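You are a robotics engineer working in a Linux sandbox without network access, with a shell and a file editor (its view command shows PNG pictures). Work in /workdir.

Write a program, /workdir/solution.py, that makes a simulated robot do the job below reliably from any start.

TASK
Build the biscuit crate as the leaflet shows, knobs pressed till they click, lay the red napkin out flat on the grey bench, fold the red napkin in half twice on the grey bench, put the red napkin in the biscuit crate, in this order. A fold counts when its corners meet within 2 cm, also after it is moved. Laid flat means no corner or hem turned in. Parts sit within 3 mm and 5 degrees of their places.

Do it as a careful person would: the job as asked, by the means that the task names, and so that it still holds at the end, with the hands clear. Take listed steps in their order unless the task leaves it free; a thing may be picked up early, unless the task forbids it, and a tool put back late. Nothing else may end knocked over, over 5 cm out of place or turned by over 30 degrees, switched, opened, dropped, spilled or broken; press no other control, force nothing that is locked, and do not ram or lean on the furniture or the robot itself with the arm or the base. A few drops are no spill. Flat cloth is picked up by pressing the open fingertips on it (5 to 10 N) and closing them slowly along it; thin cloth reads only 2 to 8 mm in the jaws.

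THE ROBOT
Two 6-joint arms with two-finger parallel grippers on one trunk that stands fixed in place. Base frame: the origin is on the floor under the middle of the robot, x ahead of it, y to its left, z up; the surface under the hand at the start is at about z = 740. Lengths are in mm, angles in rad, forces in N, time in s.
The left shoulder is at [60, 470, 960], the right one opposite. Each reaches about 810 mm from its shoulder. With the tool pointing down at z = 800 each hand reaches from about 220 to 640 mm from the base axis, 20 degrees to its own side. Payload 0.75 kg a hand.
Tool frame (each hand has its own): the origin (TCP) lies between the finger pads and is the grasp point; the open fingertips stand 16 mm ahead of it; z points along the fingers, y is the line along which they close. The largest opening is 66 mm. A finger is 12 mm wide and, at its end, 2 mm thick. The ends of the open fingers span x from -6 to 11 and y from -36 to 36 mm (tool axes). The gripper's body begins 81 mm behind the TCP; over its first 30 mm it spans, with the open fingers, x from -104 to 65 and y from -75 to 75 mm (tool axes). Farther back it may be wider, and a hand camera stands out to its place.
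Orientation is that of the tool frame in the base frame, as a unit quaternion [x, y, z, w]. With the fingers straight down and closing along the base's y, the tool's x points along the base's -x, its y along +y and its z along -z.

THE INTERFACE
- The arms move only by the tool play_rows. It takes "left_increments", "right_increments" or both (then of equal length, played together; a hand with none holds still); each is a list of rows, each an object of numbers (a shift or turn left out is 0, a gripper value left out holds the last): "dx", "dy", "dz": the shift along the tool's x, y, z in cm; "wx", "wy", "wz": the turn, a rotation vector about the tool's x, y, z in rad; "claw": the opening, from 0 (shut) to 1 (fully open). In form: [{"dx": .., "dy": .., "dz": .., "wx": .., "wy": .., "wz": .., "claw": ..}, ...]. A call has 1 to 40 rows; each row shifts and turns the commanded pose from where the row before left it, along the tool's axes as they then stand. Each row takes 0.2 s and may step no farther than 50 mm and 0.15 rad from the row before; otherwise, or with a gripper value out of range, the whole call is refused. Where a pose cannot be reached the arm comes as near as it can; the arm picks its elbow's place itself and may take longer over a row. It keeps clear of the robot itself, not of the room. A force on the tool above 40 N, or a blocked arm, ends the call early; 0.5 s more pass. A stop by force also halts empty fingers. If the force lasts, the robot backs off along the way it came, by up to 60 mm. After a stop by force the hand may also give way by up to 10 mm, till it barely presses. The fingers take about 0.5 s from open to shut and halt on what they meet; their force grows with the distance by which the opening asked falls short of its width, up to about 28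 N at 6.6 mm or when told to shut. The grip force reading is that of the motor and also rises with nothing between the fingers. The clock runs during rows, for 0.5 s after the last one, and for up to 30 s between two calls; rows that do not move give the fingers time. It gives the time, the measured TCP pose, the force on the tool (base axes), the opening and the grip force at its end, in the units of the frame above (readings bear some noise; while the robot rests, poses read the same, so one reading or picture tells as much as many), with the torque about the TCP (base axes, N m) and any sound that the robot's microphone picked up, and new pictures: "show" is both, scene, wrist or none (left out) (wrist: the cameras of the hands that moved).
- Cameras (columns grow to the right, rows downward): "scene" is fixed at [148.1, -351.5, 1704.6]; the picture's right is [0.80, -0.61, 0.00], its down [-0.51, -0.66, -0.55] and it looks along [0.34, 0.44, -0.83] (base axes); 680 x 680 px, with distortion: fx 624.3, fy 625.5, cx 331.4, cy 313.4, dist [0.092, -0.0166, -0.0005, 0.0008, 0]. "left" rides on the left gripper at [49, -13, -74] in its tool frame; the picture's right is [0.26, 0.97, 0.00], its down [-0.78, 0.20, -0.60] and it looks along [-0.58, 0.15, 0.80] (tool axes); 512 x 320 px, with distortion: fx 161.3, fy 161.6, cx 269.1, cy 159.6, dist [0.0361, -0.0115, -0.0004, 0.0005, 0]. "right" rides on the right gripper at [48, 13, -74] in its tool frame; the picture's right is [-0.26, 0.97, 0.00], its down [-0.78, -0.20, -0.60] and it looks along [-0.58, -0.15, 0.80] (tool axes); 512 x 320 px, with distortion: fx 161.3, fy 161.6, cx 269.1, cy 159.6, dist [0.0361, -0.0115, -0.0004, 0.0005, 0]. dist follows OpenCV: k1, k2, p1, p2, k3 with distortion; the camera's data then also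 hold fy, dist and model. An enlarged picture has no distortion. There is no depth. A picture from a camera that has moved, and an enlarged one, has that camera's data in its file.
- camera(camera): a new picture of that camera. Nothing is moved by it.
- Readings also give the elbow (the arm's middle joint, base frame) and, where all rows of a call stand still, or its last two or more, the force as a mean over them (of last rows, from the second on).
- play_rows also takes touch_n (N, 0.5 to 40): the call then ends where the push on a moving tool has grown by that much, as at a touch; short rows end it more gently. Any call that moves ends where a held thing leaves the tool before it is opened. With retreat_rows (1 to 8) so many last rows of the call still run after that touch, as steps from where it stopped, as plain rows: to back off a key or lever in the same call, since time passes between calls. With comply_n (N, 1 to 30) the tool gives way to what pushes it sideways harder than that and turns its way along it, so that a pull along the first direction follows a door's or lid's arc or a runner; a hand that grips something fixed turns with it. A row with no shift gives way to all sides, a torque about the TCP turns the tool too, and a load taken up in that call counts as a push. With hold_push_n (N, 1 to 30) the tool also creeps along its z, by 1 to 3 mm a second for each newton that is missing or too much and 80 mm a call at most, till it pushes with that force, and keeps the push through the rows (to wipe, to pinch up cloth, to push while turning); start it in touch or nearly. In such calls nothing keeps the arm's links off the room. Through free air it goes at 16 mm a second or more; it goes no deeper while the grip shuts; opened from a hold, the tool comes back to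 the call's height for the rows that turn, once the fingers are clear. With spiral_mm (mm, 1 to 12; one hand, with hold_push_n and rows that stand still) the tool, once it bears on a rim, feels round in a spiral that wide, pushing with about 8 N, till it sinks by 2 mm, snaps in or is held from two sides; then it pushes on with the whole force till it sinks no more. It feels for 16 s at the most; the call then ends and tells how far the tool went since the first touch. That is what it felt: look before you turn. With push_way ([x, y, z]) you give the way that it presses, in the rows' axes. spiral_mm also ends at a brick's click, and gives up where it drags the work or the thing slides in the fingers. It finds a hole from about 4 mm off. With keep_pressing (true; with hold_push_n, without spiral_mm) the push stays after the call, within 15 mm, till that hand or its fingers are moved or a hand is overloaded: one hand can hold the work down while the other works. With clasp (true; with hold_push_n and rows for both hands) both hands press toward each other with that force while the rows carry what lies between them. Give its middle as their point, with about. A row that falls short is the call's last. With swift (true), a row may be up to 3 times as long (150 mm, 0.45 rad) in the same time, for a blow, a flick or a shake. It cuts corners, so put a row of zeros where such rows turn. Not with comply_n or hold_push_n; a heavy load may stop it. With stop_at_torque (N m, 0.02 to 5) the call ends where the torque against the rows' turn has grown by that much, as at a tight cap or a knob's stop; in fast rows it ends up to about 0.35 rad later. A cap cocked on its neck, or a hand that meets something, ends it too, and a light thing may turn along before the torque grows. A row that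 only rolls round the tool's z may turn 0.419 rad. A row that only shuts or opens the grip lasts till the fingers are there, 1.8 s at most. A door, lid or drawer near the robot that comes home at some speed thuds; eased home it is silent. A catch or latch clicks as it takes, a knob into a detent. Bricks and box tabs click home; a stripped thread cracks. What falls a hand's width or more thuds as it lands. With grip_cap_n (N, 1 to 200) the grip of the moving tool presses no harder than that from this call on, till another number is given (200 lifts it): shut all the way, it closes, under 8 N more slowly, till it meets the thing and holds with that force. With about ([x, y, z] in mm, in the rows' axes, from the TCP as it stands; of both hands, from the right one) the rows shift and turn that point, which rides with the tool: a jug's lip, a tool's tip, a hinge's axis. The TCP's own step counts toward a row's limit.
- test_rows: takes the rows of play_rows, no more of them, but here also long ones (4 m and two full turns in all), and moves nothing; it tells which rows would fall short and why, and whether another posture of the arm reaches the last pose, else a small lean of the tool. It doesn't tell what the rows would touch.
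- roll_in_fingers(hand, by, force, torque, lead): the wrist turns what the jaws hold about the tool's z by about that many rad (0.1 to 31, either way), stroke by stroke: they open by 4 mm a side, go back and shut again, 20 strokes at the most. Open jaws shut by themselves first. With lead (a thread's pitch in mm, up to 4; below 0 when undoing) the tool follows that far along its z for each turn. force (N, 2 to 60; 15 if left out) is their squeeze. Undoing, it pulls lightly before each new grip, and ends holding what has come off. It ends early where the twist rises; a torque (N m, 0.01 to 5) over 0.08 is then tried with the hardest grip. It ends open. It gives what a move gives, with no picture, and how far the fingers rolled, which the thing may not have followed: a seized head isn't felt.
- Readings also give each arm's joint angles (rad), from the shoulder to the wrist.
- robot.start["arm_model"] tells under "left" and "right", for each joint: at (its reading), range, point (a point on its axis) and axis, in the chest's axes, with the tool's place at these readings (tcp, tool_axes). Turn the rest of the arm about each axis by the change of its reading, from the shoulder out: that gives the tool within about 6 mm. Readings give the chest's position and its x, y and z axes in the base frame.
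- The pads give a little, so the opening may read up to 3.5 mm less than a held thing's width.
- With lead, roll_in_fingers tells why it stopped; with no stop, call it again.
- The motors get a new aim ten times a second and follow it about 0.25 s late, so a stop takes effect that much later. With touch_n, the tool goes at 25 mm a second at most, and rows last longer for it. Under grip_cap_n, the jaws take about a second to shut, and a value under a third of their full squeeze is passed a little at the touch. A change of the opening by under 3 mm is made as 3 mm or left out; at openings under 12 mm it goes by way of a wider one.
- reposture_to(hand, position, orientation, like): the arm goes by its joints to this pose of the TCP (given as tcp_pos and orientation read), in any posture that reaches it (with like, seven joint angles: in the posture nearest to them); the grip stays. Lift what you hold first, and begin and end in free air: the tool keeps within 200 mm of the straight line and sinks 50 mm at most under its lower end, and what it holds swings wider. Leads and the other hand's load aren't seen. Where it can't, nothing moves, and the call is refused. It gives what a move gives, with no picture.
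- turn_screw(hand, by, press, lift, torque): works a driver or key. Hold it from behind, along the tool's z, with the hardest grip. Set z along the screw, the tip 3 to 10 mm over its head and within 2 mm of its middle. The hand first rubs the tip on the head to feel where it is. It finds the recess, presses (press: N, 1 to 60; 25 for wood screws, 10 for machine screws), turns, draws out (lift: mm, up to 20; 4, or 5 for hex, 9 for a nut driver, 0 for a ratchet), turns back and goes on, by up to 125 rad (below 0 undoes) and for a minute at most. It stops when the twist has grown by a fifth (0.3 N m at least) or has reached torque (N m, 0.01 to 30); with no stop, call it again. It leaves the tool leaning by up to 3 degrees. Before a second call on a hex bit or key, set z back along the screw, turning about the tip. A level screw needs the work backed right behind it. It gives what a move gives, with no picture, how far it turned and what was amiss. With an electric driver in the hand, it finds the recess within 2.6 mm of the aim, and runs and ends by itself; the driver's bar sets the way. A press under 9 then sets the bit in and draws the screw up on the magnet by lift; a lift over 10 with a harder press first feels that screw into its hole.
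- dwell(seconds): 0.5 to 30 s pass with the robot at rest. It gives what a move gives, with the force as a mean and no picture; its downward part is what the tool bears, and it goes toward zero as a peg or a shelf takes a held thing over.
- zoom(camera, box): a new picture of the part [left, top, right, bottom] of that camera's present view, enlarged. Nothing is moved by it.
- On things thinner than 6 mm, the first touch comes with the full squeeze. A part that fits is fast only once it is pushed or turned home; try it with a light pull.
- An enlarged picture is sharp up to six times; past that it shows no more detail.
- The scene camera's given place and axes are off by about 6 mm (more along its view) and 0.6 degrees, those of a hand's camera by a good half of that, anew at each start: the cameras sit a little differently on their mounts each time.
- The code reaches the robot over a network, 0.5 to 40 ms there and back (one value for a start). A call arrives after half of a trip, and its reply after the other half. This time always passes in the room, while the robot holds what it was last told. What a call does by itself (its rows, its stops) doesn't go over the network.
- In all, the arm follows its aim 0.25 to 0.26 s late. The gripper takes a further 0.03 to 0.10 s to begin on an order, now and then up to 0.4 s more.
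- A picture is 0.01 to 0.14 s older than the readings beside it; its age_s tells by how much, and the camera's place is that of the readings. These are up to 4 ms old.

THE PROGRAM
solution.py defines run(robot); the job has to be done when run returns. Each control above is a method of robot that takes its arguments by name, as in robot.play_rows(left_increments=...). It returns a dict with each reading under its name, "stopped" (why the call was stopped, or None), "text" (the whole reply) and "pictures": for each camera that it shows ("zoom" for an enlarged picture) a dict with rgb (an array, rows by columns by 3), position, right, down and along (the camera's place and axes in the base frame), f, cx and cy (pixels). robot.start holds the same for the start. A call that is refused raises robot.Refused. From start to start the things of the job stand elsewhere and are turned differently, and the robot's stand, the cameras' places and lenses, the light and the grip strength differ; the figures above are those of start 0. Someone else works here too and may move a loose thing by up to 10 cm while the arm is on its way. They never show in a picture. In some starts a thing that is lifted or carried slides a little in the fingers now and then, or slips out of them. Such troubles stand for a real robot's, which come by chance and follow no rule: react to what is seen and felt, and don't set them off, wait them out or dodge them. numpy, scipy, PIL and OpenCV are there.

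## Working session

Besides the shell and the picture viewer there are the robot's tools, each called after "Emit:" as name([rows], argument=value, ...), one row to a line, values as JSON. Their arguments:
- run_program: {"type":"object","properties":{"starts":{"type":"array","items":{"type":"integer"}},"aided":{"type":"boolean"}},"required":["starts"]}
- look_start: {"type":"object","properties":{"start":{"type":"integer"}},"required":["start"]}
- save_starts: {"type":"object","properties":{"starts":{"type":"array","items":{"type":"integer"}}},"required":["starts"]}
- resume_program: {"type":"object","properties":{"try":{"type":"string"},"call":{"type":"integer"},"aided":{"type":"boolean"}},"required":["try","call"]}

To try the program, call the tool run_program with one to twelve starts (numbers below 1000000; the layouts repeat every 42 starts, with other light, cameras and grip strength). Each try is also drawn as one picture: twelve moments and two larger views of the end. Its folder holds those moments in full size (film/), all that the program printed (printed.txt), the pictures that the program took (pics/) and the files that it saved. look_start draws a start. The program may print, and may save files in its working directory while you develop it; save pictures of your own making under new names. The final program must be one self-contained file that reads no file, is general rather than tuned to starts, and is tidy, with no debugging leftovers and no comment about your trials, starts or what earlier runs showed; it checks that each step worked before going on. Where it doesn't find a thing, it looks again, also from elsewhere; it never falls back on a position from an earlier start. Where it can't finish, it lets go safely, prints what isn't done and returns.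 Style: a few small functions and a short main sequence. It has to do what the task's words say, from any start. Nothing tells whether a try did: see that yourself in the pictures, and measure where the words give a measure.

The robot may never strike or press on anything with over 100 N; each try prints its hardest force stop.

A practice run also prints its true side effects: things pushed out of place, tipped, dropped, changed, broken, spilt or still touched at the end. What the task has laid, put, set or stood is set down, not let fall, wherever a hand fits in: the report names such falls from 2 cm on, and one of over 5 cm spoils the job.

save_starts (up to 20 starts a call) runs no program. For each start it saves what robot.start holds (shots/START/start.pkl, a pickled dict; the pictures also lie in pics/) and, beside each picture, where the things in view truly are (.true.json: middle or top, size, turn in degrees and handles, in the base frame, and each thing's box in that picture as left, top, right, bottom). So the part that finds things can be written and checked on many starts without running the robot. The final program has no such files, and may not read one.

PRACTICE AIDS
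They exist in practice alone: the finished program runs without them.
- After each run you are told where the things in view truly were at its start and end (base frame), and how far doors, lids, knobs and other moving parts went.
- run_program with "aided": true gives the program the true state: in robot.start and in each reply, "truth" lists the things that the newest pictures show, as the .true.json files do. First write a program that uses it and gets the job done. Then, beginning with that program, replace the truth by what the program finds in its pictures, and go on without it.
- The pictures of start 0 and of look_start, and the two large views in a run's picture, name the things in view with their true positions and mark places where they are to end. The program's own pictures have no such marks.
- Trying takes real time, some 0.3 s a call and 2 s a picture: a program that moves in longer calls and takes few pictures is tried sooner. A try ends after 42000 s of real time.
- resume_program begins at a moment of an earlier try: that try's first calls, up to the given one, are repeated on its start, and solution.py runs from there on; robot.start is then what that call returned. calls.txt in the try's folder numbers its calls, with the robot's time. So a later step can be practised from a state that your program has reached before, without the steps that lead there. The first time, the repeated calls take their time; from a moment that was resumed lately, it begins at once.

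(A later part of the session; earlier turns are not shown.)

```bash
cd /workdir; cat lib/g_arm.py lib/p_main.py; cat exp/full.py; cat mk.sh lg.sh
```

```text
# ---------------------------------------------------------------- arms

UPPER, FOREARM, HAND, ELBOW_OFFSET = 305.85, 300.0, 199.8, 0.196
FLANGE = np.array([[0.0, 0, 1], [0, 1, 0], [-1, 0, 0]])
LIMITS = np.array([[-2.9, 2.9], [-1.7, 1.19], [0.5, 2.9], [-2.9, 2.9], [-1.65, 2.05], [-2.9, 2.9]])
EASY = np.array([0, 0, 0, 0, 1.0, 0])
STIFFNESS = np.array([200, 200, 200, 60, 60, 60]) * 1e3      # N mm / rad
HAND_BOXES = (((-26, 26), (-79, 79), (-98, -70)), ((20, 69), (-35, 35), (-95, -64)),      # the hand's body in tool axes, with a margin
              ((-122, -22), (-28, 28), (-140, -88)), ((-45, 45), (-45, 45), (-250, -98)))
HAND_CORNERS = np.vstack([block(*box) for box in HAND_BOXES])


def links(q):
    """Elbow, wrist and tool pose at the joint angles q, from the shoulder."""
    waist = rotation(q[0] * Z)
    fore = waist @ rotation((q[1] + q[2] - np.pi / 2) * Y) @ rotation(q[3] * X)
    R = fore @ rotation(q[4] * Y) @ rotation(q[5] * X) @ FLANGE
    elbow = UPPER * waist @ [np.sin(q[1] + ELBOW_OFFSET), 0, np.cos(q[1] + ELBOW_OFFSET)]
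    wrist = elbow + FOREARM * fore[:, 0]
    return elbow, wrist, frame(wrist + HAND * R[:, 2], R)


def angles(T, near):
    """Joint angles for a tool pose (from the shoulder), the wrist's as near as can be to `near`."""
    w = T[:3, 3] - HAND * T[:3, 2]
    span = np.linalg.norm(w)
    bend = np.arccos(np.clip((span ** 2 - UPPER ** 2 - FOREARM ** 2) / (2 * UPPER * FOREARM), -1, 1))
    q = [np.arctan2(w[1], w[0]),
         np.arccos(w[2] / span) - np.arctan2(FOREARM * np.sin(bend), UPPER + FOREARM * np.cos(bend)) - ELBOW_OFFSET,
         bend + ELBOW_OFFSET]
    rest = (rotation(q[0] * Z) @ rotation((q[1] + q[2] - np.pi / 2) * Y)).T @ T[:3, :3] @ FLANGE.T
    a, b, c = np.arctan2(rest[1, 0], -rest[2, 0]), np.arccos(np.clip(rest[0, 0], -1, 1)), np.arctan2(rest[0, 1], rest[0, 2])
    wrists = [near[3:] + wrap(np.array(v) - near[3:], 2 * np.pi) for v in ((a, b, c), (a + np.pi, -b, c + np.pi))]
    return np.r_[q, min(wrists, key=lambda v: np.abs(v - near[3:]) @ [1, 1, 0.3])]


def lags(q):
    """How far friction and weight hold each joint back while its reading rises, and while it falls."""
    lifting = 0.65 + 0.004 * np.hypot(*links(q)[1][:2])
    return np.radians([[-0.12, 0.25, 0.0, -0.15, -0.25, -0.15], [0.12, lifting, 0.7, 0.15, 0.25, 0.15]])


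def line(start, *stops, step=25.0):
    """Poses along straight lines from the start through the stops."""
    path = [start]
    for T in stops:
        A, d = path[-1], gap(path[-1], T)
        n = int(np.ceil(max(np.linalg.norm(d[:3]) / step, np.linalg.norm(d[3:]) / min(0.1, step / 150), 0.5)))
        path += [nudged(A, d * (i + 1) / n) for i in range(n)]
    return path[1:]


class Arm:
    """One arm. pose is where the tool truly is, goal where it was last sent, aim what the motors were told for that."""

    def __init__(self, robot, side):
        self.robot, self.side, self.camera = robot, side, Camera(robot, side)
        self.signs = np.array([-1, 1, 1, -1, 1, -1]) if side == "left" else np.ones(6)
        self.shoulder = np.add(robot.start["chest position"], robot.start["arm_model"][side]["point"][1])
        self.errors = np.zeros(15)       # of the joints' zeros, of the shoulder's place, and of the camera's mount
        self.sightings, self.clicks = [], 0
        self.read(robot.start)
        self.goal, self.q, self.aim, self.way = self.pose, self.joints, self.told(self.joints), np.ones(6)
        self.at, self.trim = self.joints, np.zeros(6)
        self.inner = 1                   # which finger, by the tool's y, is on the side of the cloth that the hand holds
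        self.wall = 618.0                # the room's left wall lies beyond this
        self.mount = inv(self.aim) @ self.camera.first.eye

    def read(self, reply):
        get = lambda name: np.array(reply[f"{self.side}_{name}"], float)
        told = frame(get("tcp_pos") - self.shoulder, Rotation.from_quat(get("orientation")).as_matrix())
        self.joints = angles(told, np.delete(get("joint angles"), 2) * self.signs)
        self.width, self.squeeze = float(get("width")), float(get("grasp_force"))
        self.force = get("wrist_force") #D
        self.stopped, self.clock = reply["stopped"], reply["clock"]
        self.clicks += any(line.startswith("heard") and ("snap" in line or "click" in line) for line in reply["text"].splitlines())

    @property
    def pose(self):
        return self.forward(self.joints, self.errors)

    def bones(self, q):
        """Points along the upper arm, the forearm and the hand."""
        elbow, wrist, tool = links(q)
        return np.linspace([0 * Z, elbow, wrist], [elbow, wrist, tool[:3, 3]], 16, axis=1) + self.shoulder

    def told(self, q):
        return shifted(links(q)[2], self.shoulder)

    def forward(self, q, errors):
        return shifted(links(q + errors[:6])[2], self.shoulder + errors[6:9])

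    def posture(self, T, near=EASY):
        """The joint readings at which the tool truly is at T; None where it is out of reach."""
        q = angles(shifted(T, -self.shoulder - self.errors[6:9]), near) - self.errors[:6]
        x, y, z = apply(T, HAND_CORNERS).T
        by_shelf, by_leaflet = (x > 500) & (y < -540), (y > -190) & (z < 1020) & (x > 655 + 0.45 * (z - BENCH))
        clear = y.max() < self.wall and not np.any(by_shelf | by_leaflet)
        return q if clear and np.all(q > LIMITS[:, 0]) and np.all(q < LIMITS[:, 1]) else None

    def postures(self, path, q):
        """The joint readings along a path that begins next to q; None where the arm cannot follow it."""
        found = [q]
        for T in path:
            found.append(self.posture(T, found[-1]))
            if found[-1] is None or np.abs(found[-1] - found[-2]).max() > 0.6:
                return None
        return found[1:]

    # the camera on the hand

    def joints_of(self, picture):
        return angles(shifted(picture.eye @ inv(self.mount), -self.shoulder), self.joints)

    def eye(self, q, errors=None):
        errors = self.errors if errors is None else errors
        return self.forward(q, errors) @ nudged(self.mount, errors[9:])

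    def learn(self, q, eye):
        """Takes in where the camera was found to be at these joint readings, and works out the arm's errors anew."""
        noise = eye.doubt + np.diag(np.repeat([0.3, 0.001], 3)) ** 2
        self.sightings.append((q, eye.T, np.linalg.cholesky(np.linalg.inv(noise)).T))
        usual = np.r_[np.radians([1, 0.7, 0.7, 3, 3, 3]), 5, 5, 3, 4, 4, 4, np.radians([0.35] * 3)]
        misses = lambda x: np.concatenate([x] + [w @ gap(self.eye(q, x * usual), T) for q, T, w in self.sightings])
        self.errors = least_squares(misses, self.errors / usual, loss="soft_l1", f_scale=3).x * usual

    # moving

    def aim_for(self, q, lead=True):
        """What to tell the motors for these readings."""
        if lead:
            moves = np.abs(q - self.at) > 0.0015
            self.way, self.at = np.where(moves, np.sign(q - self.at), self.way), np.where(moves, q, self.at)
        self.q = q
        return self.told(q - np.where(self.way > 0, *lags(q)) + self.trim)

    def aims(self, path, lead):
        postures = self.postures(path, self.q)
        if postures is None:
            raise Failed(f"the {self.side} arm cannot reach {path[-1][:3, 3].round()}")
        return [self.aim] + [self.aim_for(q, lead) for q in postures]

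    def took(self, reply, path, aims, exact):
        """Notes a reply. After a stop, or a push that the robot made by itself, the aim is about where the tool is."""
        self.read(reply)
        self.goal, self.aim = path[-1], aims[-1]
        if self.stopped or not exact:
            self.goal, self.q, self.aim, self.trim = self.pose, self.joints, self.told(self.joints - lags(self.joints).mean(0)), np.zeros(6)
        self.at = np.where(np.abs(self.joints - self.at) > 0.009, self.joints, self.at)

    def play(self, path, width=None, lead=True, **options):
        return play({self: path}, width, lead, **options)

    def move(self, *stops, step=25.0, rest=0, **options):
        path = line(self.goal, *stops, step=step)
        return self.play(path + path[-1:] * rest, **options)

    def grip(self, width, rows=3, **options):
        self.play([self.goal] * rows, width, **options)

    def settle(self):
        """Reads the arm anew, and from now on allows for what its joints have fallen short by."""
        self.read(self.robot.dwell(seconds=0.5))
        self.trim += 0.5 * np.clip(self.q - self.joints, -0.008, 0.008)

    def relax(self, rows=2):
        """Stops pushing on whatever the tool touches."""
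        self.play(line(self.goal, self.pose, step=6) + [self.pose] * rows, lead=False)

    def leaning(self, force):
        """The aim at which the tool, which rests on something, pushes on it with this force."""
        slopes = np.array([gap(links(self.q)[2], links(self.q + 1e-4 * d)[2])[:3] / 1e-4 for d in np.eye(6)])
        self.trim = slopes @ force / STIFFNESS
        return self.aim_for(self.q, False)

    def lean_on(self, force):
        aims = [self.aim] + line(self.aim, self.leaning(force), step=2.5)
        return send({self: [self.goal]}, {self: aims + aims[-1:]})

    def rise(self, height, **options):
        self.move(shifted(self.goal, max(height - self.goal[2, 3], 0) * Z), **options)

    def off_wall(self, T, q):
        """A pose next to T with room for the hand to turn, and its posture; None if T has that room."""
        short = max(T[1, 3], (T[:3, 3] - HAND * T[:3, 2])[1]) + 135 - self.wall
        postures = self.postures(line(T, shifted(T, -short * Y)), q) if short > 0 else None
        return postures and (shifted(T, -short * Y), postures[-1])

    def swing(self, T, q=None):
        """Goes to T by the joints, through free air."""
        q = self.posture(T) if q is None else q
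        if q is None:
            raise Failed(f"the {self.side} arm cannot reach {T[:3, 3].round()}")
        leaving, coming = self.off_wall(self.goal, self.q), self.off_wall(T, q)
        if leaving:
            self.move(leaving[0])
        self.reposture(*(coming or (T, q)))
        if coming:
            self.move(T)

    def reposture(self, T, q, splits=2):
        """One move by the joints, or several where the robot finds no way at once."""
        self.trim = np.zeros(6)
        aim = self.aim_for(q)
        try:
            self.took(self.robot.reposture_to(
                hand=self.side, position=aim[:3, 3].tolist(), orientation=Rotation.from_matrix(aim[:3, :3]).as_quat().tolist(),
                like=np.insert(q * self.signs, 2, 0).tolist()), [T], [aim], True)
        except self.robot.Refused:
            log('   REFUSED swing', self.side, self.joints, q)
            if not splits:
                raise Failed(f"the {self.side} arm finds no way to {T[:3, 3].round()}")
            self.at, middle = self.joints, (self.joints + q) / 2 - [0, 0.12, 0, 0, 0, 0]
            self.reposture(self.forward(middle, self.errors), middle, splits - 1)
            self.reposture(T, q, splits - 1)


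def play(paths, width=None, lead=True, **options):
    """Plays a path for one arm, or equally long ones for both. True if it ran to its end."""
    return send(paths, {arm: arm.aims(path, lead) for arm, path in paths.items()}, width, **options)


def send(paths, aims, width=None, **options):
    count = len(next(iter(aims.values()))) - 1
    rows = {arm: [] for arm in paths}
    for i, opening in enumerate(np.broadcast_to(width, count)):
        steps = {arm: gap(poses[i], poses[i + 1]) for arm, poses in aims.items()}
        parts = int(max(max(np.linalg.norm(d[:3]) / 48, np.linalg.norm(d[3:]) / 0.145) for d in steps.values())) + 1
        for (arm, d), k in itertools.product(steps.items(), range(parts)):
            axes = nudged(aims[arm][i], d * k / parts)[:3, :3]
            row = dict(zip(("dx", "dy", "dz", "wx", "wy", "wz"), (np.r_[d[:3] @ axes / 10, d[3:] @ axes] / parts).tolist()))
            rows[arm].append(row if opening is None else dict(row, claw=float(opening) / OPENING))
    first = next(iter(paths))
    for i in range(0, len(rows[first]), 40):
        reply = first.robot.play_rows(**{arm.side + "_increments": rows[arm][i:i + 40] for arm in paths}, **options)
        if reply["stopped"]:
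            break
    for arm, path in paths.items():
        arm.took(reply, path, aims[arm], "hold_push_n" not in options)
    return not reply["stopped"]


# ---------------------------------------------------------------- the job

def free_hands(cell):
    """Sets down whatever the hands hold, and takes them clear."""
    room_over = relief(cell.things)
    for arm in cell.arms:
        with contextlib.suppress(Failed, cell.robot.Refused):
            if arm.width < 27:
                spare = room_over(apply(arm.goal, hand_points(arm.width))) - 26
                glide({arm: [at_height(arm, stance_of(arm)[2] - BENCH - max(spare, 0))]}, 10)
        with contextlib.suppress(Failed, cell.robot.Refused):
            any(arm.play([arm.goal] * 3, max(arm.width, 36), grip_cap_n=200) for _ in range(2))
            back_off([arm], 170)
    for arm in cell.arms:
        with contextlib.suppress(Failed, cell.robot.Refused):
            park(arm)


def persist(cell, step, tries, undo=None):
    """Does a step. After a failure it frees the hands, undoes what is in the way, and begins the step anew."""
    for attempt in range(tries):
        try:
            if attempt and undo:
                undo(cell)
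            return step(cell)
        except (Failed, cell.robot.Refused) as reason:
            log('RETRY', step.__name__, reason)
            if attempt == tries - 1 or not cell.has_time():
                raise
            free_hands(cell)


def build_crate(cell):
    parts = survey(cell)
    for arm in cell.arms:
        calibrate(cell, arm, cell.base)
        park(arm)
    persist(cell, put_aside, 3)
    move_crate(cell, cell.left, CRATE_AT, 9)
    build_walls(cell, parts)
    checkpoint(cell, 'walls')
    if persist(cell, fit_knobs, 3):
        print("Not done: a knob is on its peg but was not heard to click.")


def make_room(cell):
    """Moves the crate from between the hands to the right."""
    put_aside(cell)
    move_crate(cell, cell.right, CRATE_ASIDE, 13)


def stow_napkin(cell):
    lay_flat(cell)
    checkpoint(cell, 'flat')
    fold(cell, 1)
    checkpoint(cell, 'once')
    fold(cell, 2)
    checkpoint(cell, 'twice')
    put_in(cell)


def run(robot):
    robot = Spy(robot) #D
    cell = Cell(robot)
    try:
        build_crate(cell)
        checkpoint(cell, 'built')
        persist(cell, make_room, 3)
        checkpoint(cell, 'room')
        persist(cell, stow_napkin, 30, take_out)
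        log('DONE')
    except (Failed, robot.Refused) as reason:
        print(f"Not done: {reason}.")
        log('FAILED', reason)
    free_hands(cell)


PATIENCE = 2000.0; P['oracle'] = 24; PEEK[0] = False
_build, _peek = build_crate, peek
def build_crate(cell):
    try: _build(cell)
    except (Failed, cell.robot.Refused) as e:
        log('BUILD FAILED', e); print('BUILD FAILED', e); free_hands(cell)
_fold = fold
def fold(cell, layers):
    PEEK[0] = True
    try: _fold(cell, layers)
    finally: PEEK[0] = False
#!/bin/bash
# usage: mk.sh exp-file
cd /workdir; cat lib/[a-z]_*.py lib/dev.py "$@" > solution.py; python3 -c "import ast;ast.parse(open('solution.py').read())"
#!/bin/bash
# lg.sh dir 'exclude regex'
grep -vE "cal |plan|edges|errors|CHECKP${2:+|$2}" $1/log.txt | sed 's/play_rows stopped in//; s/; the commanded.*//; s/(the readings are from after the stop)//; s/np.float64//g; s/np.int64//g; s/array//g; s/\(\.[0-9]\)[0-9]\{4,\}/\1/g' | cut -c1-160
```

```bash
cd /workdir; cat lib/l_napkin.py lib/m_hold.py
```

```text
# ---------------------------------------------------------------- seeing the napkin

SIDE, CHECK, STRIPE = 327.0, 38.5, 12.0  # the napkin's side, and the pitch and width of its pale stripes
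DOT = 1.5                                # mm to a pixel of the map
MAP = np.stack(np.meshgrid(np.arange(190, 730, DOT), np.arange(-700, 380, DOT), [BENCH + 1]), -1)[:, :, 0]


def weave(u, v):
    """The dye at a point, measured from the napkin's white corner: 0 is white or off the napkin, 1 is red."""
    inside = (np.minimum(u, v) > 0) & (np.maximum(u, v) < SIDE)
    return np.float32(inside * (0.5 * (u % CHECK > STRIPE) + 0.5 * (v % CHECK > STRIPE)))


def disc(radius):
    return cv2.getStructuringElement(cv2.MORPH_ELLIPSE, (2 * int(radius / DOT) + 1,) * 2)


def sample(chart, points):
    """The values of a map at a sheet of points."""
    return cv2.remap(np.float32(chart), np.float32((points[..., :2] - MAP[0, 0, :2]) / DOT), None, cv2.INTER_LINEAR)


def patch(T, half):
    """A square sheet of points round the origin of T, one for each pixel."""
    span = np.arange(-int(half / DOT), int(half / DOT) + 1) * DOT
    return apply(T, np.stack(np.meshgrid(span, span, [0]), -1)[:, :, 0])


def unlike(dye, free, pattern, weights):
    """For each place of a pattern on a map, how much they differ where the view is free, and how much of the view is free."""
    over = lambda chart, kernel: cv2.filter2D(np.float32(chart), -1, np.float32(kernel), borderType=cv2.BORDER_CONSTANT)
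    seen = np.maximum(over(free, weights), 1e-3)
    squares = over(free * dye ** 2, weights) - 2 * over(free * dye, weights * pattern) + over(free, weights * pattern ** 2)
    return np.sqrt(np.maximum(squares, 0) / seen), seen / weights.sum()


class Look:
    """The bench as it would look from straight above: its dye, where the view is free, and where the napkin is."""

    def __init__(self, things, picture, eye, floor=0.0, forearm=()):
        at = np.float32(picture.project(MAP + floor * Z, eye) - 0.5)
        flat = lambda image: cv2.remap(np.float32(image), at, None, cv2.INTER_LINEAR)
        hidden = (paint(things, lambda p: picture.project(p, eye), eye, tuple(picture.size)) >= 0) | (picture.likeness("robot") > 0.5)
        for point in forearm:
            radius = 26 * picture.f / max(apply(inv(eye), point)[2], 50)
            hidden |= cv2.circle(np.zeros(hidden.shape, np.uint8), picture.project(point, eye).astype(int).tolist(), int(radius), 1, -1) > 0
        self.free = flat(~ndimage.binary_dilation(ndimage.binary_opening(hidden, iterations=2), iterations=3)) > 0.99
        self.dye = flat(picture.likeness("pink") + picture.likeness("red")) * self.free / 2
        cloth = (self.dye > 0.25) & (cv2.dilate(np.uint8(self.dye > 0.75), disc(14)) > 0)
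        labels = ndimage.label(cv2.morphologyEx(np.uint8(cloth), cv2.MORPH_CLOSE, disc(9)))[0]
        self.mask = ndimage.binary_fill_holes(labels == 1 + np.argmax(np.bincount(labels.ravel(), minlength=2)[1:]))
        self.points = MAP[self.mask]
        self.area = len(self.points) * DOT ** 2
        self.whole = self.area > 0.1 * SIDE ** 2 and np.sum(cv2.dilate(np.uint8(self.mask), disc(6)) & ~self.free) < 0.004 * len(self.points)
        self.picture, self.eye = picture, eye #D

    def outline(self):
        pixels = max(cv2.findContours(np.uint8(self.mask), cv2.RETR_EXTERNAL, cv2.CHAIN_APPROX_NONE)[0], key=len)[:, 0]
        return ndimage.gaussian_filter1d(MAP[pixels[:, 1], pixels[:, 0]], 2, axis=0, mode="wrap")

    def rim(self):
        """Places all round the outline, each with the heading into the cloth and how well the stripes run with the outline there."""
        outline, places = self.outline(), []
        for point, way in list(zip(outline, np.roll(outline, -14, axis=0) - np.roll(outline, 14, axis=0)))[::8]:
            inward = max(heading(way) + 90, heading(way) - 90, key=lambda h: sample(self.mask, patch(frame(point + 9 * level(h)), 6)).sum())
            dye = sample(self.dye, patch(frame(point + 27 * level(inward), turn(Z, inward)), 26))
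            places.append((point, inward, (dye.mean(0).var() + dye.mean(1).var()) / (dye.var() + 1e-3)))
        return places

    def corners(self):
        """The napkin's own corners that lie open on the bench, the clearest first: how unlike the pattern each is,
        its pose (x and y along its hems), and its number in the round of four."""
        window = tuple(slice(s.start, s.stop, 2) for s in ndimage.find_objects(cv2.dilate(np.uint8(self.mask), disc(45)))[0])
        trials = []
        for number, angle in itertools.product(range(4), range(0, 360, 4)):
            local = patch(frame(R=turn(Z, -angle)), 58)
            depth = local[..., :2].min(-1)
            weights = (depth > -13) * ramp(np.linalg.norm(local, axis=-1), 58, 30)
            uv = (local - [SIDE / 2, SIDE / 2, 0]) @ turn(Z, 90 * number).T + SIDE / 2
            pattern = cv2.GaussianBlur(weave(uv[..., 0], uv[..., 1]), (0, 0), 1.2)
            differs, seen = unlike(self.dye[window], self.free[window], pattern[::2, ::2], weights[::2, ::2])
            trials.append(np.where(seen > 0.85, differs, 1))
        least, which = np.min(trials, axis=0), np.argmin(trials, axis=0)
        best = (least < 0.2) & (least == ndimage.minimum_filter(least, int(30 / DOT)))
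        found = [(float(d), frame(p, turn(Z, 4 * (k % 90))), k // 90) for d, p, k in zip(least[best], MAP[window][best], which[best])]
        return sorted(found, key=lambda corner: corner[0])

    def squares(self, least=0.55):
        """The middles of the red squares, of which at least so much is to be seen."""
        _, _, stats, middles = cv2.connectedComponentsWithStats(np.uint8(self.mask & (self.dye > 0.75)), connectivity=4)
        share = stats[:, 4] * (DOT / (CHECK - STRIPE)) ** 2
        return MAP[0, 0, :2] + DOT * middles[(share > least) & (share < 1.45)]

    def edge(self, point, inward):
        """Where the napkin begins along a line through a point; None if it does not begin near there."""
        steps = np.arange(-36, 37.0)
        line_up = apply(frame(point, turn(Z, inward)), np.stack(np.meshgrid(steps, np.arange(-13, 14), [0]), -1)[:, :, 0])
        cloth = (2 * (sample(self.dye, line_up).mean(0) > 0.2) - 1) * (sample(self.free, line_up).mean(0) > 0.5)
        at = np.argmin(np.cumsum(cloth))
        if 8 <= at < len(steps) - 9 and cloth[at - 8:at].mean() < -0.5 < 0.5 < cloth[at + 1:at + 9].mean():
            return point + (steps[at] + 0.5) * level(inward)

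    def box(self):
        """The four corners of the napkin as it lies: near right, far right, far left, near left."""
        points = np.c_[cv2.boxPoints(cv2.minAreaRect(np.float32(self.points[:, :2]))), [BENCH + 1] * 4]
        return self.trued(points[[np.argmax(points @ level(wrap(heading(points[1] - points[0]), 90) + a)) for a in (-135, -45, 45, 135)]])

    def tips(self):
        """The points of the napkin that reach farthest into the corners of its box."""
        box = self.box()
        return self.trued(self.points[np.argmax(self.points @ (box - box.mean(0)).T, axis=0)])

    def trued(self, points):
        """Four rough corners, each moved on to the edges next to it where these are to be seen."""
        corners = points.copy()
        for i, side in itertools.product(range(4), (-1, 1)):
            along, across = (unit(points[(i + k) % 4] - points[i]) for k in (side, -side))
            found = self.edge(points[i] + 30 * along + 8 * across, heading(across))
            corners[i] += 0 if found is None else (found - points[i]) @ across * across
        return corners


def grid_of(places):
    """Numbers the middles of red squares by row and column, from 0. Also gives the grid's two steps."""
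    steps = (places[:, None] - places).reshape(-1, 2) @ [1, 1j]
    axes = turn(Z, np.degrees(np.angle((steps[np.abs(np.abs(steps) - CHECK) < 5] ** 4).sum())) / 4)[:2, :2]
    checks = places @ axes / CHECK
    numbers = np.round(checks - np.angle(np.exp(2j * np.pi * checks).sum(0)) / (2 * np.pi))
    return numbers - numbers.min(0), CHECK * axes.T


def lies_flat(look):
    """Whether all the napkin's squares are to be seen, in their rows, and no corner or hem is missing round them."""
    places = look.squares()
    log('   squares', len(places), 'area', look.area / SIDE ** 2)
    if len(places) != 64:
        return False
    numbers, steps = grid_of(places)
    bends = places - numbers @ steps
    uv = np.stack(np.meshgrid(*[np.arange(-9, SIDE + 9, DOT)] * 2, indexing="ij"), -1)
    pattern, seen = weave(uv[..., 0], uv[..., 1]), []
    for flips in itertools.product((0, 1), repeat=2):
        checks = (uv - (CHECK + STRIPE) / 2) / CHECK
        checks = np.where(flips, 7 - checks, checks)
        weights = np.exp(-2.5 * np.linalg.norm(checks[..., None, :] - numbers, axis=-1))
        seen.append(sample(look.dye, checks @ steps + weights @ bends / weights.sum(-1, keepdims=True)))
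    dye = min(seen, key=lambda chart: np.abs(chart - pattern).mean())
    missing = cv2.distanceTransform(np.uint8((dye < 0.15) & (cv2.blur(pattern, (3, 3)) > 0.2)), cv2.DIST_L2, 5).max() * DOT
    log('   flat: ripple', float(np.ptp(bends, axis=0).max()), 'missing', float(missing), numbers.max(0))
    return numbers.max() == 7 and np.ptp(bends, axis=0).max() < 20 and missing < 6.5


def look_with(cell, arm, middle, half, floor=0.0):
    """A look at a square of the bench with a hand's camera, or with the scene camera."""
    picture, eye = cell.views([np.r_[middle[:2], BENCH] + block([-half, half], [-half, half], [0])], [arm] if arm else [], not arm)[0]
    things = [thing for thing in cell.things if thing is not cell.base or not floor]
    look = Look(things, picture, eye.T, floor, () if arm else cell.right.bones(cell.right.joints)[1])
    draw_look(look, middle, half)
    return look


def look_over(cell, arm, spot, half=190, floor=0.0):
    """A look from above with a free hand."""
    target = np.r_[spot[:2], BENCH]
    poses = [aimed(arm, target, 140 + half, heading(arm.shoulder - target), elevation) for elevation in (88 if floor else 75, 65, 55, 45)]
    arm.swing(next((T for T in poses if arm.posture(T) is not None), poses[-1]))
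    arm.grip(OPENING, 1)
    return look_with(cell, arm, target, half, floor)


def find_napkin(cell, near=(455, 0), half=360):
    """Looks for the napkin with the scene camera, and with the hands' cameras where that does not show all of it."""
    cell.room_over = relief(cell.things)
    clear_view(cell, near)
    looks = [look_with(cell, None, near, half)]
    for spot in ((480, -250), (620, -400), (470, 80)):
        park(*cell.arms)
        if looks[-1].whole:
            return looks[-1]
        spot = looks[-1].points.mean(0) if looks[-1].area > 0.04 * SIDE ** 2 else spot
        looks.append(look_over(cell, cell.left if spot[1] > -120 else cell.right, spot, 260))
    park(*cell.arms)
    look = max(looks, key=lambda look: look.area)
    if look.area < 0.1 * SIDE ** 2:
        raise Failed("the napkin is not to be seen")
    return look


# ---------------------------------------------------------------- holding the napkin
# A stance is a tool pose as six numbers that can be blended: the place of the fingertips,
# the hand's lean (a level rotation vector) and its turn about the upright (degrees).

TIPS = frame([3.75, 0, TIP])             # the middle of the fingers' ends, in the tool's frame
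HOVER = BENCH + 115
BRINK = 258.0                            # fingertips are set down beyond this, clear of the bench's edge
LEANS = np.arange(-0.72, 0.73, 0.08)
DEPTH = 30.0                             # how much of a single hem a hand takes
GRIPS = {1: 2.0, 2: 3.0, 4: 3.0}         # the opening that holds so many layers without creasing them


def side_of(arm):
    return 1 if arm.side == "left" else -1


def tipped(toward, angle):
    """The lean that takes the hand's body toward a level direction."""
    return angle * np.cross(Z, toward)[:2]


def posed(stance):
    return frame(stance[:3], rotation([*stance[3:5], 0]) @ pointing_down(stance[5])) @ inv(TIPS)


def within_roll(arm, point, yaw, limit=180):
    """The turn about the upright as the wrist has to reach it, with the hand at a point."""
    waist = heading(point - arm.shoulder)
    return waist + np.clip(wrap(yaw - waist), -limit, limit)


def stance_of(arm):
    axes, point = arm.goal[:3, :3], (arm.goal @ TIPS)[:3, 3]
    lean = unit(np.cross(-Z, axes[:, 2])) * np.arccos(np.clip(-axes[2, 2], -1, 1))
    return np.r_[point, lean[:2], within_roll(arm, point, heading(-rotation(-lean) @ axes[:, 0]))]


def moved(stance, by):
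    return stance + np.r_[by, 0, 0, 0]


def eased(arm, stance):
    """The stance with the hand leaning back toward its shoulder as far as the arm needs."""
    def effort(tilt):
        q = arm.posture(posed(stance + tilt * back))
        return np.inf if q is None else strain(q) + 3 * tilt ** 2
    back = np.r_[0, 0, 0, np.cross(level(heading(stance[:3] - arm.shoulder)), Z)]
    return stance + min(np.arange(0, 1.4, 0.06), key=effort) * back


def holding(arm, point, inward, lean=(0, 0)):
    """A stance with the fingertips at a point and the inner finger toward a heading."""
    return eased(arm, np.r_[point, lean, within_roll(arm, np.array(point), inward - 90 * arm.inner, 160)])


def at_height(arm, height):
    now = stance_of(arm)
    return eased(arm, moved(now, (BENCH + height - now[2]) * Z))


def unblocked(arms):
    """After a stop: cloth that shifts in the fingers is no reason to break off, but anything else is."""
    arm = next(iter(arms))
    if "left the tool" not in arm.stopped:
        raise Failed("a hand has met something")
    return arm


def glide(routes, step=14.0, rest=1, width=None, **options):
    """Takes one or both hands through their stances, in step with each other."""
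    paths = {arm: [stance_of(arm)] for arm in routes}
    for stops in zip(*routes.values()):
        changes = [np.abs(stop - path[-1]) for stop, path in zip(stops, paths.values())]
        count = 1 + int(max(max(np.linalg.norm(d[:3]) / step, np.hypot(*d[3:5]) / 0.08, d[5] / 6) for d in changes))
        for stop, path in zip(stops, paths.values()):
            path += list(np.linspace(path[-1], stop, count + 1)[1:])
    paths = {arm: [posed(s) for s in path[1:] + path[-1:] * rest] for arm, path in paths.items()}
    while not play(paths, width, **options):
        arm = unblocked(paths)
        done = np.argmin([np.linalg.norm(gap(arm.pose, T)[:3]) for T in paths[arm]])
        paths = {arm: path[done:] for arm, path in paths.items()}


def bear(arms, force):
    """Has the fingertips, which rest on something, press on it with this force."""
    aims = {}
    for arm in arms:
        start, arm.goal = arm.aim, shifted(arm.goal, (arm.pose[2, 3] - arm.goal[2, 3]) * Z)
        arm.aims([arm.goal], False)
        step = gap(start, arm.leaning(-force * Z))
        aims[arm] = [nudged(start, k * step) for k in (0, 0.25, 0.5, 0.75, 1, 1)]
    send({arm: [arm.goal] for arm in arms}, aims)


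def come_near(stances, width):
    glide({arm: [moved(stance, 12 * Z)] for arm, stance in stances.items()}, width=width)
    for arm in stances:
        arm.settle()


def touch(stances):
    """Sets the fingertips down afresh, wherever they stand."""
    glide({arm: [moved(stance_of(arm), max(stance[2] + 7 - stance_of(arm)[2], 0) * Z), moved(stance, 7 * Z), moved(stance, -5 * Z)]
           for arm, stance in stances.items()}, 3, 2)


def lift_off(arms, height, **options):
    for arm in arms:
        arm.trim = np.zeros(6)
    glide({arm: [moved(stance_of(arm), k ** 1.6 * height * Z) for k in np.linspace(0.2, 1, 6)] for arm in arms}, rest=0, **options)


def back_off(arms, height=100):
    glide({arm: [at_height(arm, max(height, stance_of(arm)[2] - BENCH))] for arm in arms}, 20, 0)


def footing(cell, arm, spot, inward, opening, inners=(1, -1), leans=LEANS, floor=0.0):
    """The easiest way to set both fingertips on the bench round a spot, in line with a heading:
    its cost, the stance, and which finger is ahead."""
    hand, ways = hand_points(opening), [(np.inf, None, 0)]
    for inner, lean in itertools.product(inners, leans if spot[0] - abs(level(inward)[0]) * opening / 2 > BRINK else ()):
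        stance = np.r_[spot[:2], BENCH + floor + 2 + 5 * abs(lean), lean * level(inward)[:2], within_roll(arm, spot, inward - 90 * inner)]
        cost = 4 * lean ** 2 + column(arm, posed(stance), HOVER)[0]
        if cost < ways[-1][0] and cell.room_over(apply(posed(stance), hand[hand[:, 2] < -5])) > 8:
            ways.append((cost, stance, inner))
    return ways[-1]


def tilted(arm, stance, slope):
    """The stance with the inner fingertip raised and the outer one lowered."""
    return stance + np.r_[0, 0, 0, tipped(-arm.inner * level(stance[5] + 90), slope), 0]


def tip_height(arm, finger):
    """How high the inner (1) or the outer (-1) fingertip is."""
    return apply(arm.pose @ TIPS, finger * arm.inner * (arm.width / 2 + 1) * Y)[2]


def straddle(stances, opening, layers):
    """Presses the outer fingertip of each hand on the bench and the inner one on the cloth, having felt how high each is.
    Gives how much higher the inner one is set."""
    come_near(stances, opening)
    touch({arm: tilted(arm, stance, (3 + 0.7 * layers) / opening) for arm, stance in stances.items()})
    bench = {arm: tip_height(arm, -1) for arm in stances}
    stances = {arm: moved(stance, (bench[arm] - BENCH) * Z) for arm, stance in stances.items()}
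    touch({arm: tilted(arm, stance, (0.7 * layers - 2.5) / opening) for arm, stance in stances.items()})
    rises = {arm: np.clip(tip_height(arm, 1) - bench[arm] + 0.7, 0, 7) for arm in stances}
    touch({arm: tilted(arm, stance, rises[arm] / opening) for arm, stance in stances.items()})
    bear(stances, 6)
    log('  straddle', *[np.array([bench[a] - BENCH, rises[a] - 0.7, tip_height(a, -1) - bench[a], tip_height(a, 1) - bench[a]]) for a in stances])
    return rises


def gather(rises, opening, layers):
    """Shuts each hand, keeping the inner finger on the cloth and the outer one, which goes most of the way, on the bench."""
    grip, starts = GRIPS[layers], {arm: (tilted(arm, stance_of(arm), -rise / opening), arm.trim) for arm, rise in rises.items()}
    pose = lambda arm, w: posed(moved(tilted(arm, starts[arm][0], rises[arm] / max(w, 0.55 * opening)),
                                      (opening - w) / 4 * arm.inner * level(starts[arm][0][5] + 90)))
    for _ in range(4):
        widths = np.r_[np.arange(max(arm.width for arm in rises) - 4, 12, -4), grip, grip, grip]
        for arm in rises:
            arm.trim = starts[arm][1]
        if play({arm: [pose(arm, w) for w in widths] for arm in rises}, widths, False, grip_cap_n=200):
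            break
        if "force" in arm.stopped:
            play({arm: [arm.goal] * 4 for arm in rises}, grip, False)
            break
    for arm in rises:
        if arm.width > grip + 4:         # a fold that stands across the jaws tips over when it is let loose
            log('  JAM', arm.side, arm.width)
            arm.grip(min(arm.width + 5, OPENING), lead=False)
            any(arm.play([arm.goal] * 4, grip, False) for _ in range(2))


def scoop(cell, hems, depth=DEPTH, layers=1, inners=None, leans=None):
    """Takes the napkin by a place on its edge for each hand (given with the heading into the cloth): one finger pins it,
    the other slides in over the bench and pushes the edge up against the first. False if an edge is not there."""
    opening = min(depth + 16, OPENING)

    def plan(arm, point, inners):
        inward = hems[arm][1]
        spot = point + (depth + 1 - opening / 2) * level(inward)
        cost, stance, arm.inner = footing(cell, arm, spot, inward, opening, inners, [leans[arm]] if leans else LEANS)
        log('  plan', arm.side, cost, stance, arm.inner)
        return stance

    stances = {arm: plan(arm, hems[arm][0], [inners[arm]] if inners else (1, -1)) for arm in hems}
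    if any(stance is None for stance in stances.values()):
        return False
    for arm, stance in stances.items():
        swing_over(arm, posed(stance), HOVER)
    glide({arm: [moved(stance, 55 * Z)] for arm, stance in stances.items()}, 20, 2, OPENING)
    edges = {arm: look_with(cell, arm, hem[0], 60).edge(*hem) for arm, hem in hems.items()}
    log('  edges', *hems.values(), *edges.values())
    stances = {arm: None if edge is None else plan(arm, edge, [arm.inner]) for arm, edge in edges.items()}
    if any(stance is None for stance in stances.values()):
        back_off(hems)
        return False
    gather(straddle(stances, opening, layers), opening, layers)
    w = [arm.width for arm in hems] #D
    lift_off(hems, 24, grip_cap_n=2 + 3 * layers)
    log('  SCOOPED', depth, w, [arm.width for arm in hems], [arm.squeeze for arm in hems])
    peek(hems, 'up')
    return True


def pluck(cell, arm, spot, floor=0.0):
    """Pinches the napkin up from above. False if the hand cannot get there."""
    ways = (footing(cell, arm, spot, inward, 34, floor=floor) for inward in cell.chance.uniform(0, 180, 4))
    _, stance, arm.inner = min(ways, key=lambda way: way[0])
    if stance is None:
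        return False
    swing_over(arm, posed(stance), HOVER + 10 * floor)
    come_near({arm: stance}, 34)
    touch({arm: stance})
    bear([arm], 6)
    gather({arm: 0}, 34, 1)
    lift_off([arm], 24, grip_cap_n=5)
    log('  PLUCKED', arm.width, arm.squeeze)
    return True


def got_hold(*arms):
    """Whether each of the hands feels cloth between its fingers. If not, they let go."""
    if all(arm.squeeze > 0.25 for arm in arms):
        return True
    let_go(*arms)
    return False


def let_go(*arms):
    """Opens the hands just over the bench, so that what they hold springs out flat."""
    if any(stance_of(arm)[2] > BENCH + 45 for arm in arms):
        glide({arm: [at_height(arm, 28)] for arm in arms}, 10)
    any(play({arm: [arm.goal] * 3 for arm in arms}, 60, grip_cap_n=200) for _ in range(2))
    back_off(arms)


def roll_out(arms, ahead, far, opening=50.0, clear=100):
    """Opens the hands low over the bench while the rear finger goes on toward a heading and tips the held hem over."""
    shares, paths = np.array([0.1, 0.25, 0.45, 0.7, 1, 1]), {}
    widths = 5 + (opening - 5) * np.minimum(1.5 * shares, 1)
    for arm in arms:
        front = arm.goal[:3, 1] * np.sign(arm.goal[:3, 1] @ level(ahead))
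        paths[arm] = [shifted(arm.goal, k * (far * level(ahead) + 6 * Z) + w / 2 * front) for k, w in zip(shares, widths)]
    while not play(paths, widths, grip_cap_n=200):
        unblocked(arms)
        paths, widths = {arm: path[-3:] for arm, path in paths.items()}, widths[-3:]
    back_off(arms, clear)


def slide(routes):
    """Sets the shut fingertips of one or both hands on the napkin and draws it over the bench through their stances."""
    for arm, route in routes.items():
        swing_over(arm, posed(route[0]), HOVER)
    firsts = {arm: route[0] for arm, route in routes.items()}
    come_near(firsts, 0)
    touch(firsts)
    bear(routes, 1.5)
    glide({arm: [moved(stance, (stance_of(arm)[2] - route[0][2]) * Z) for stance in route[1:]] for arm, route in routes.items()}, 7)
    lift_off(routes, 40)
    back_off(routes)
```

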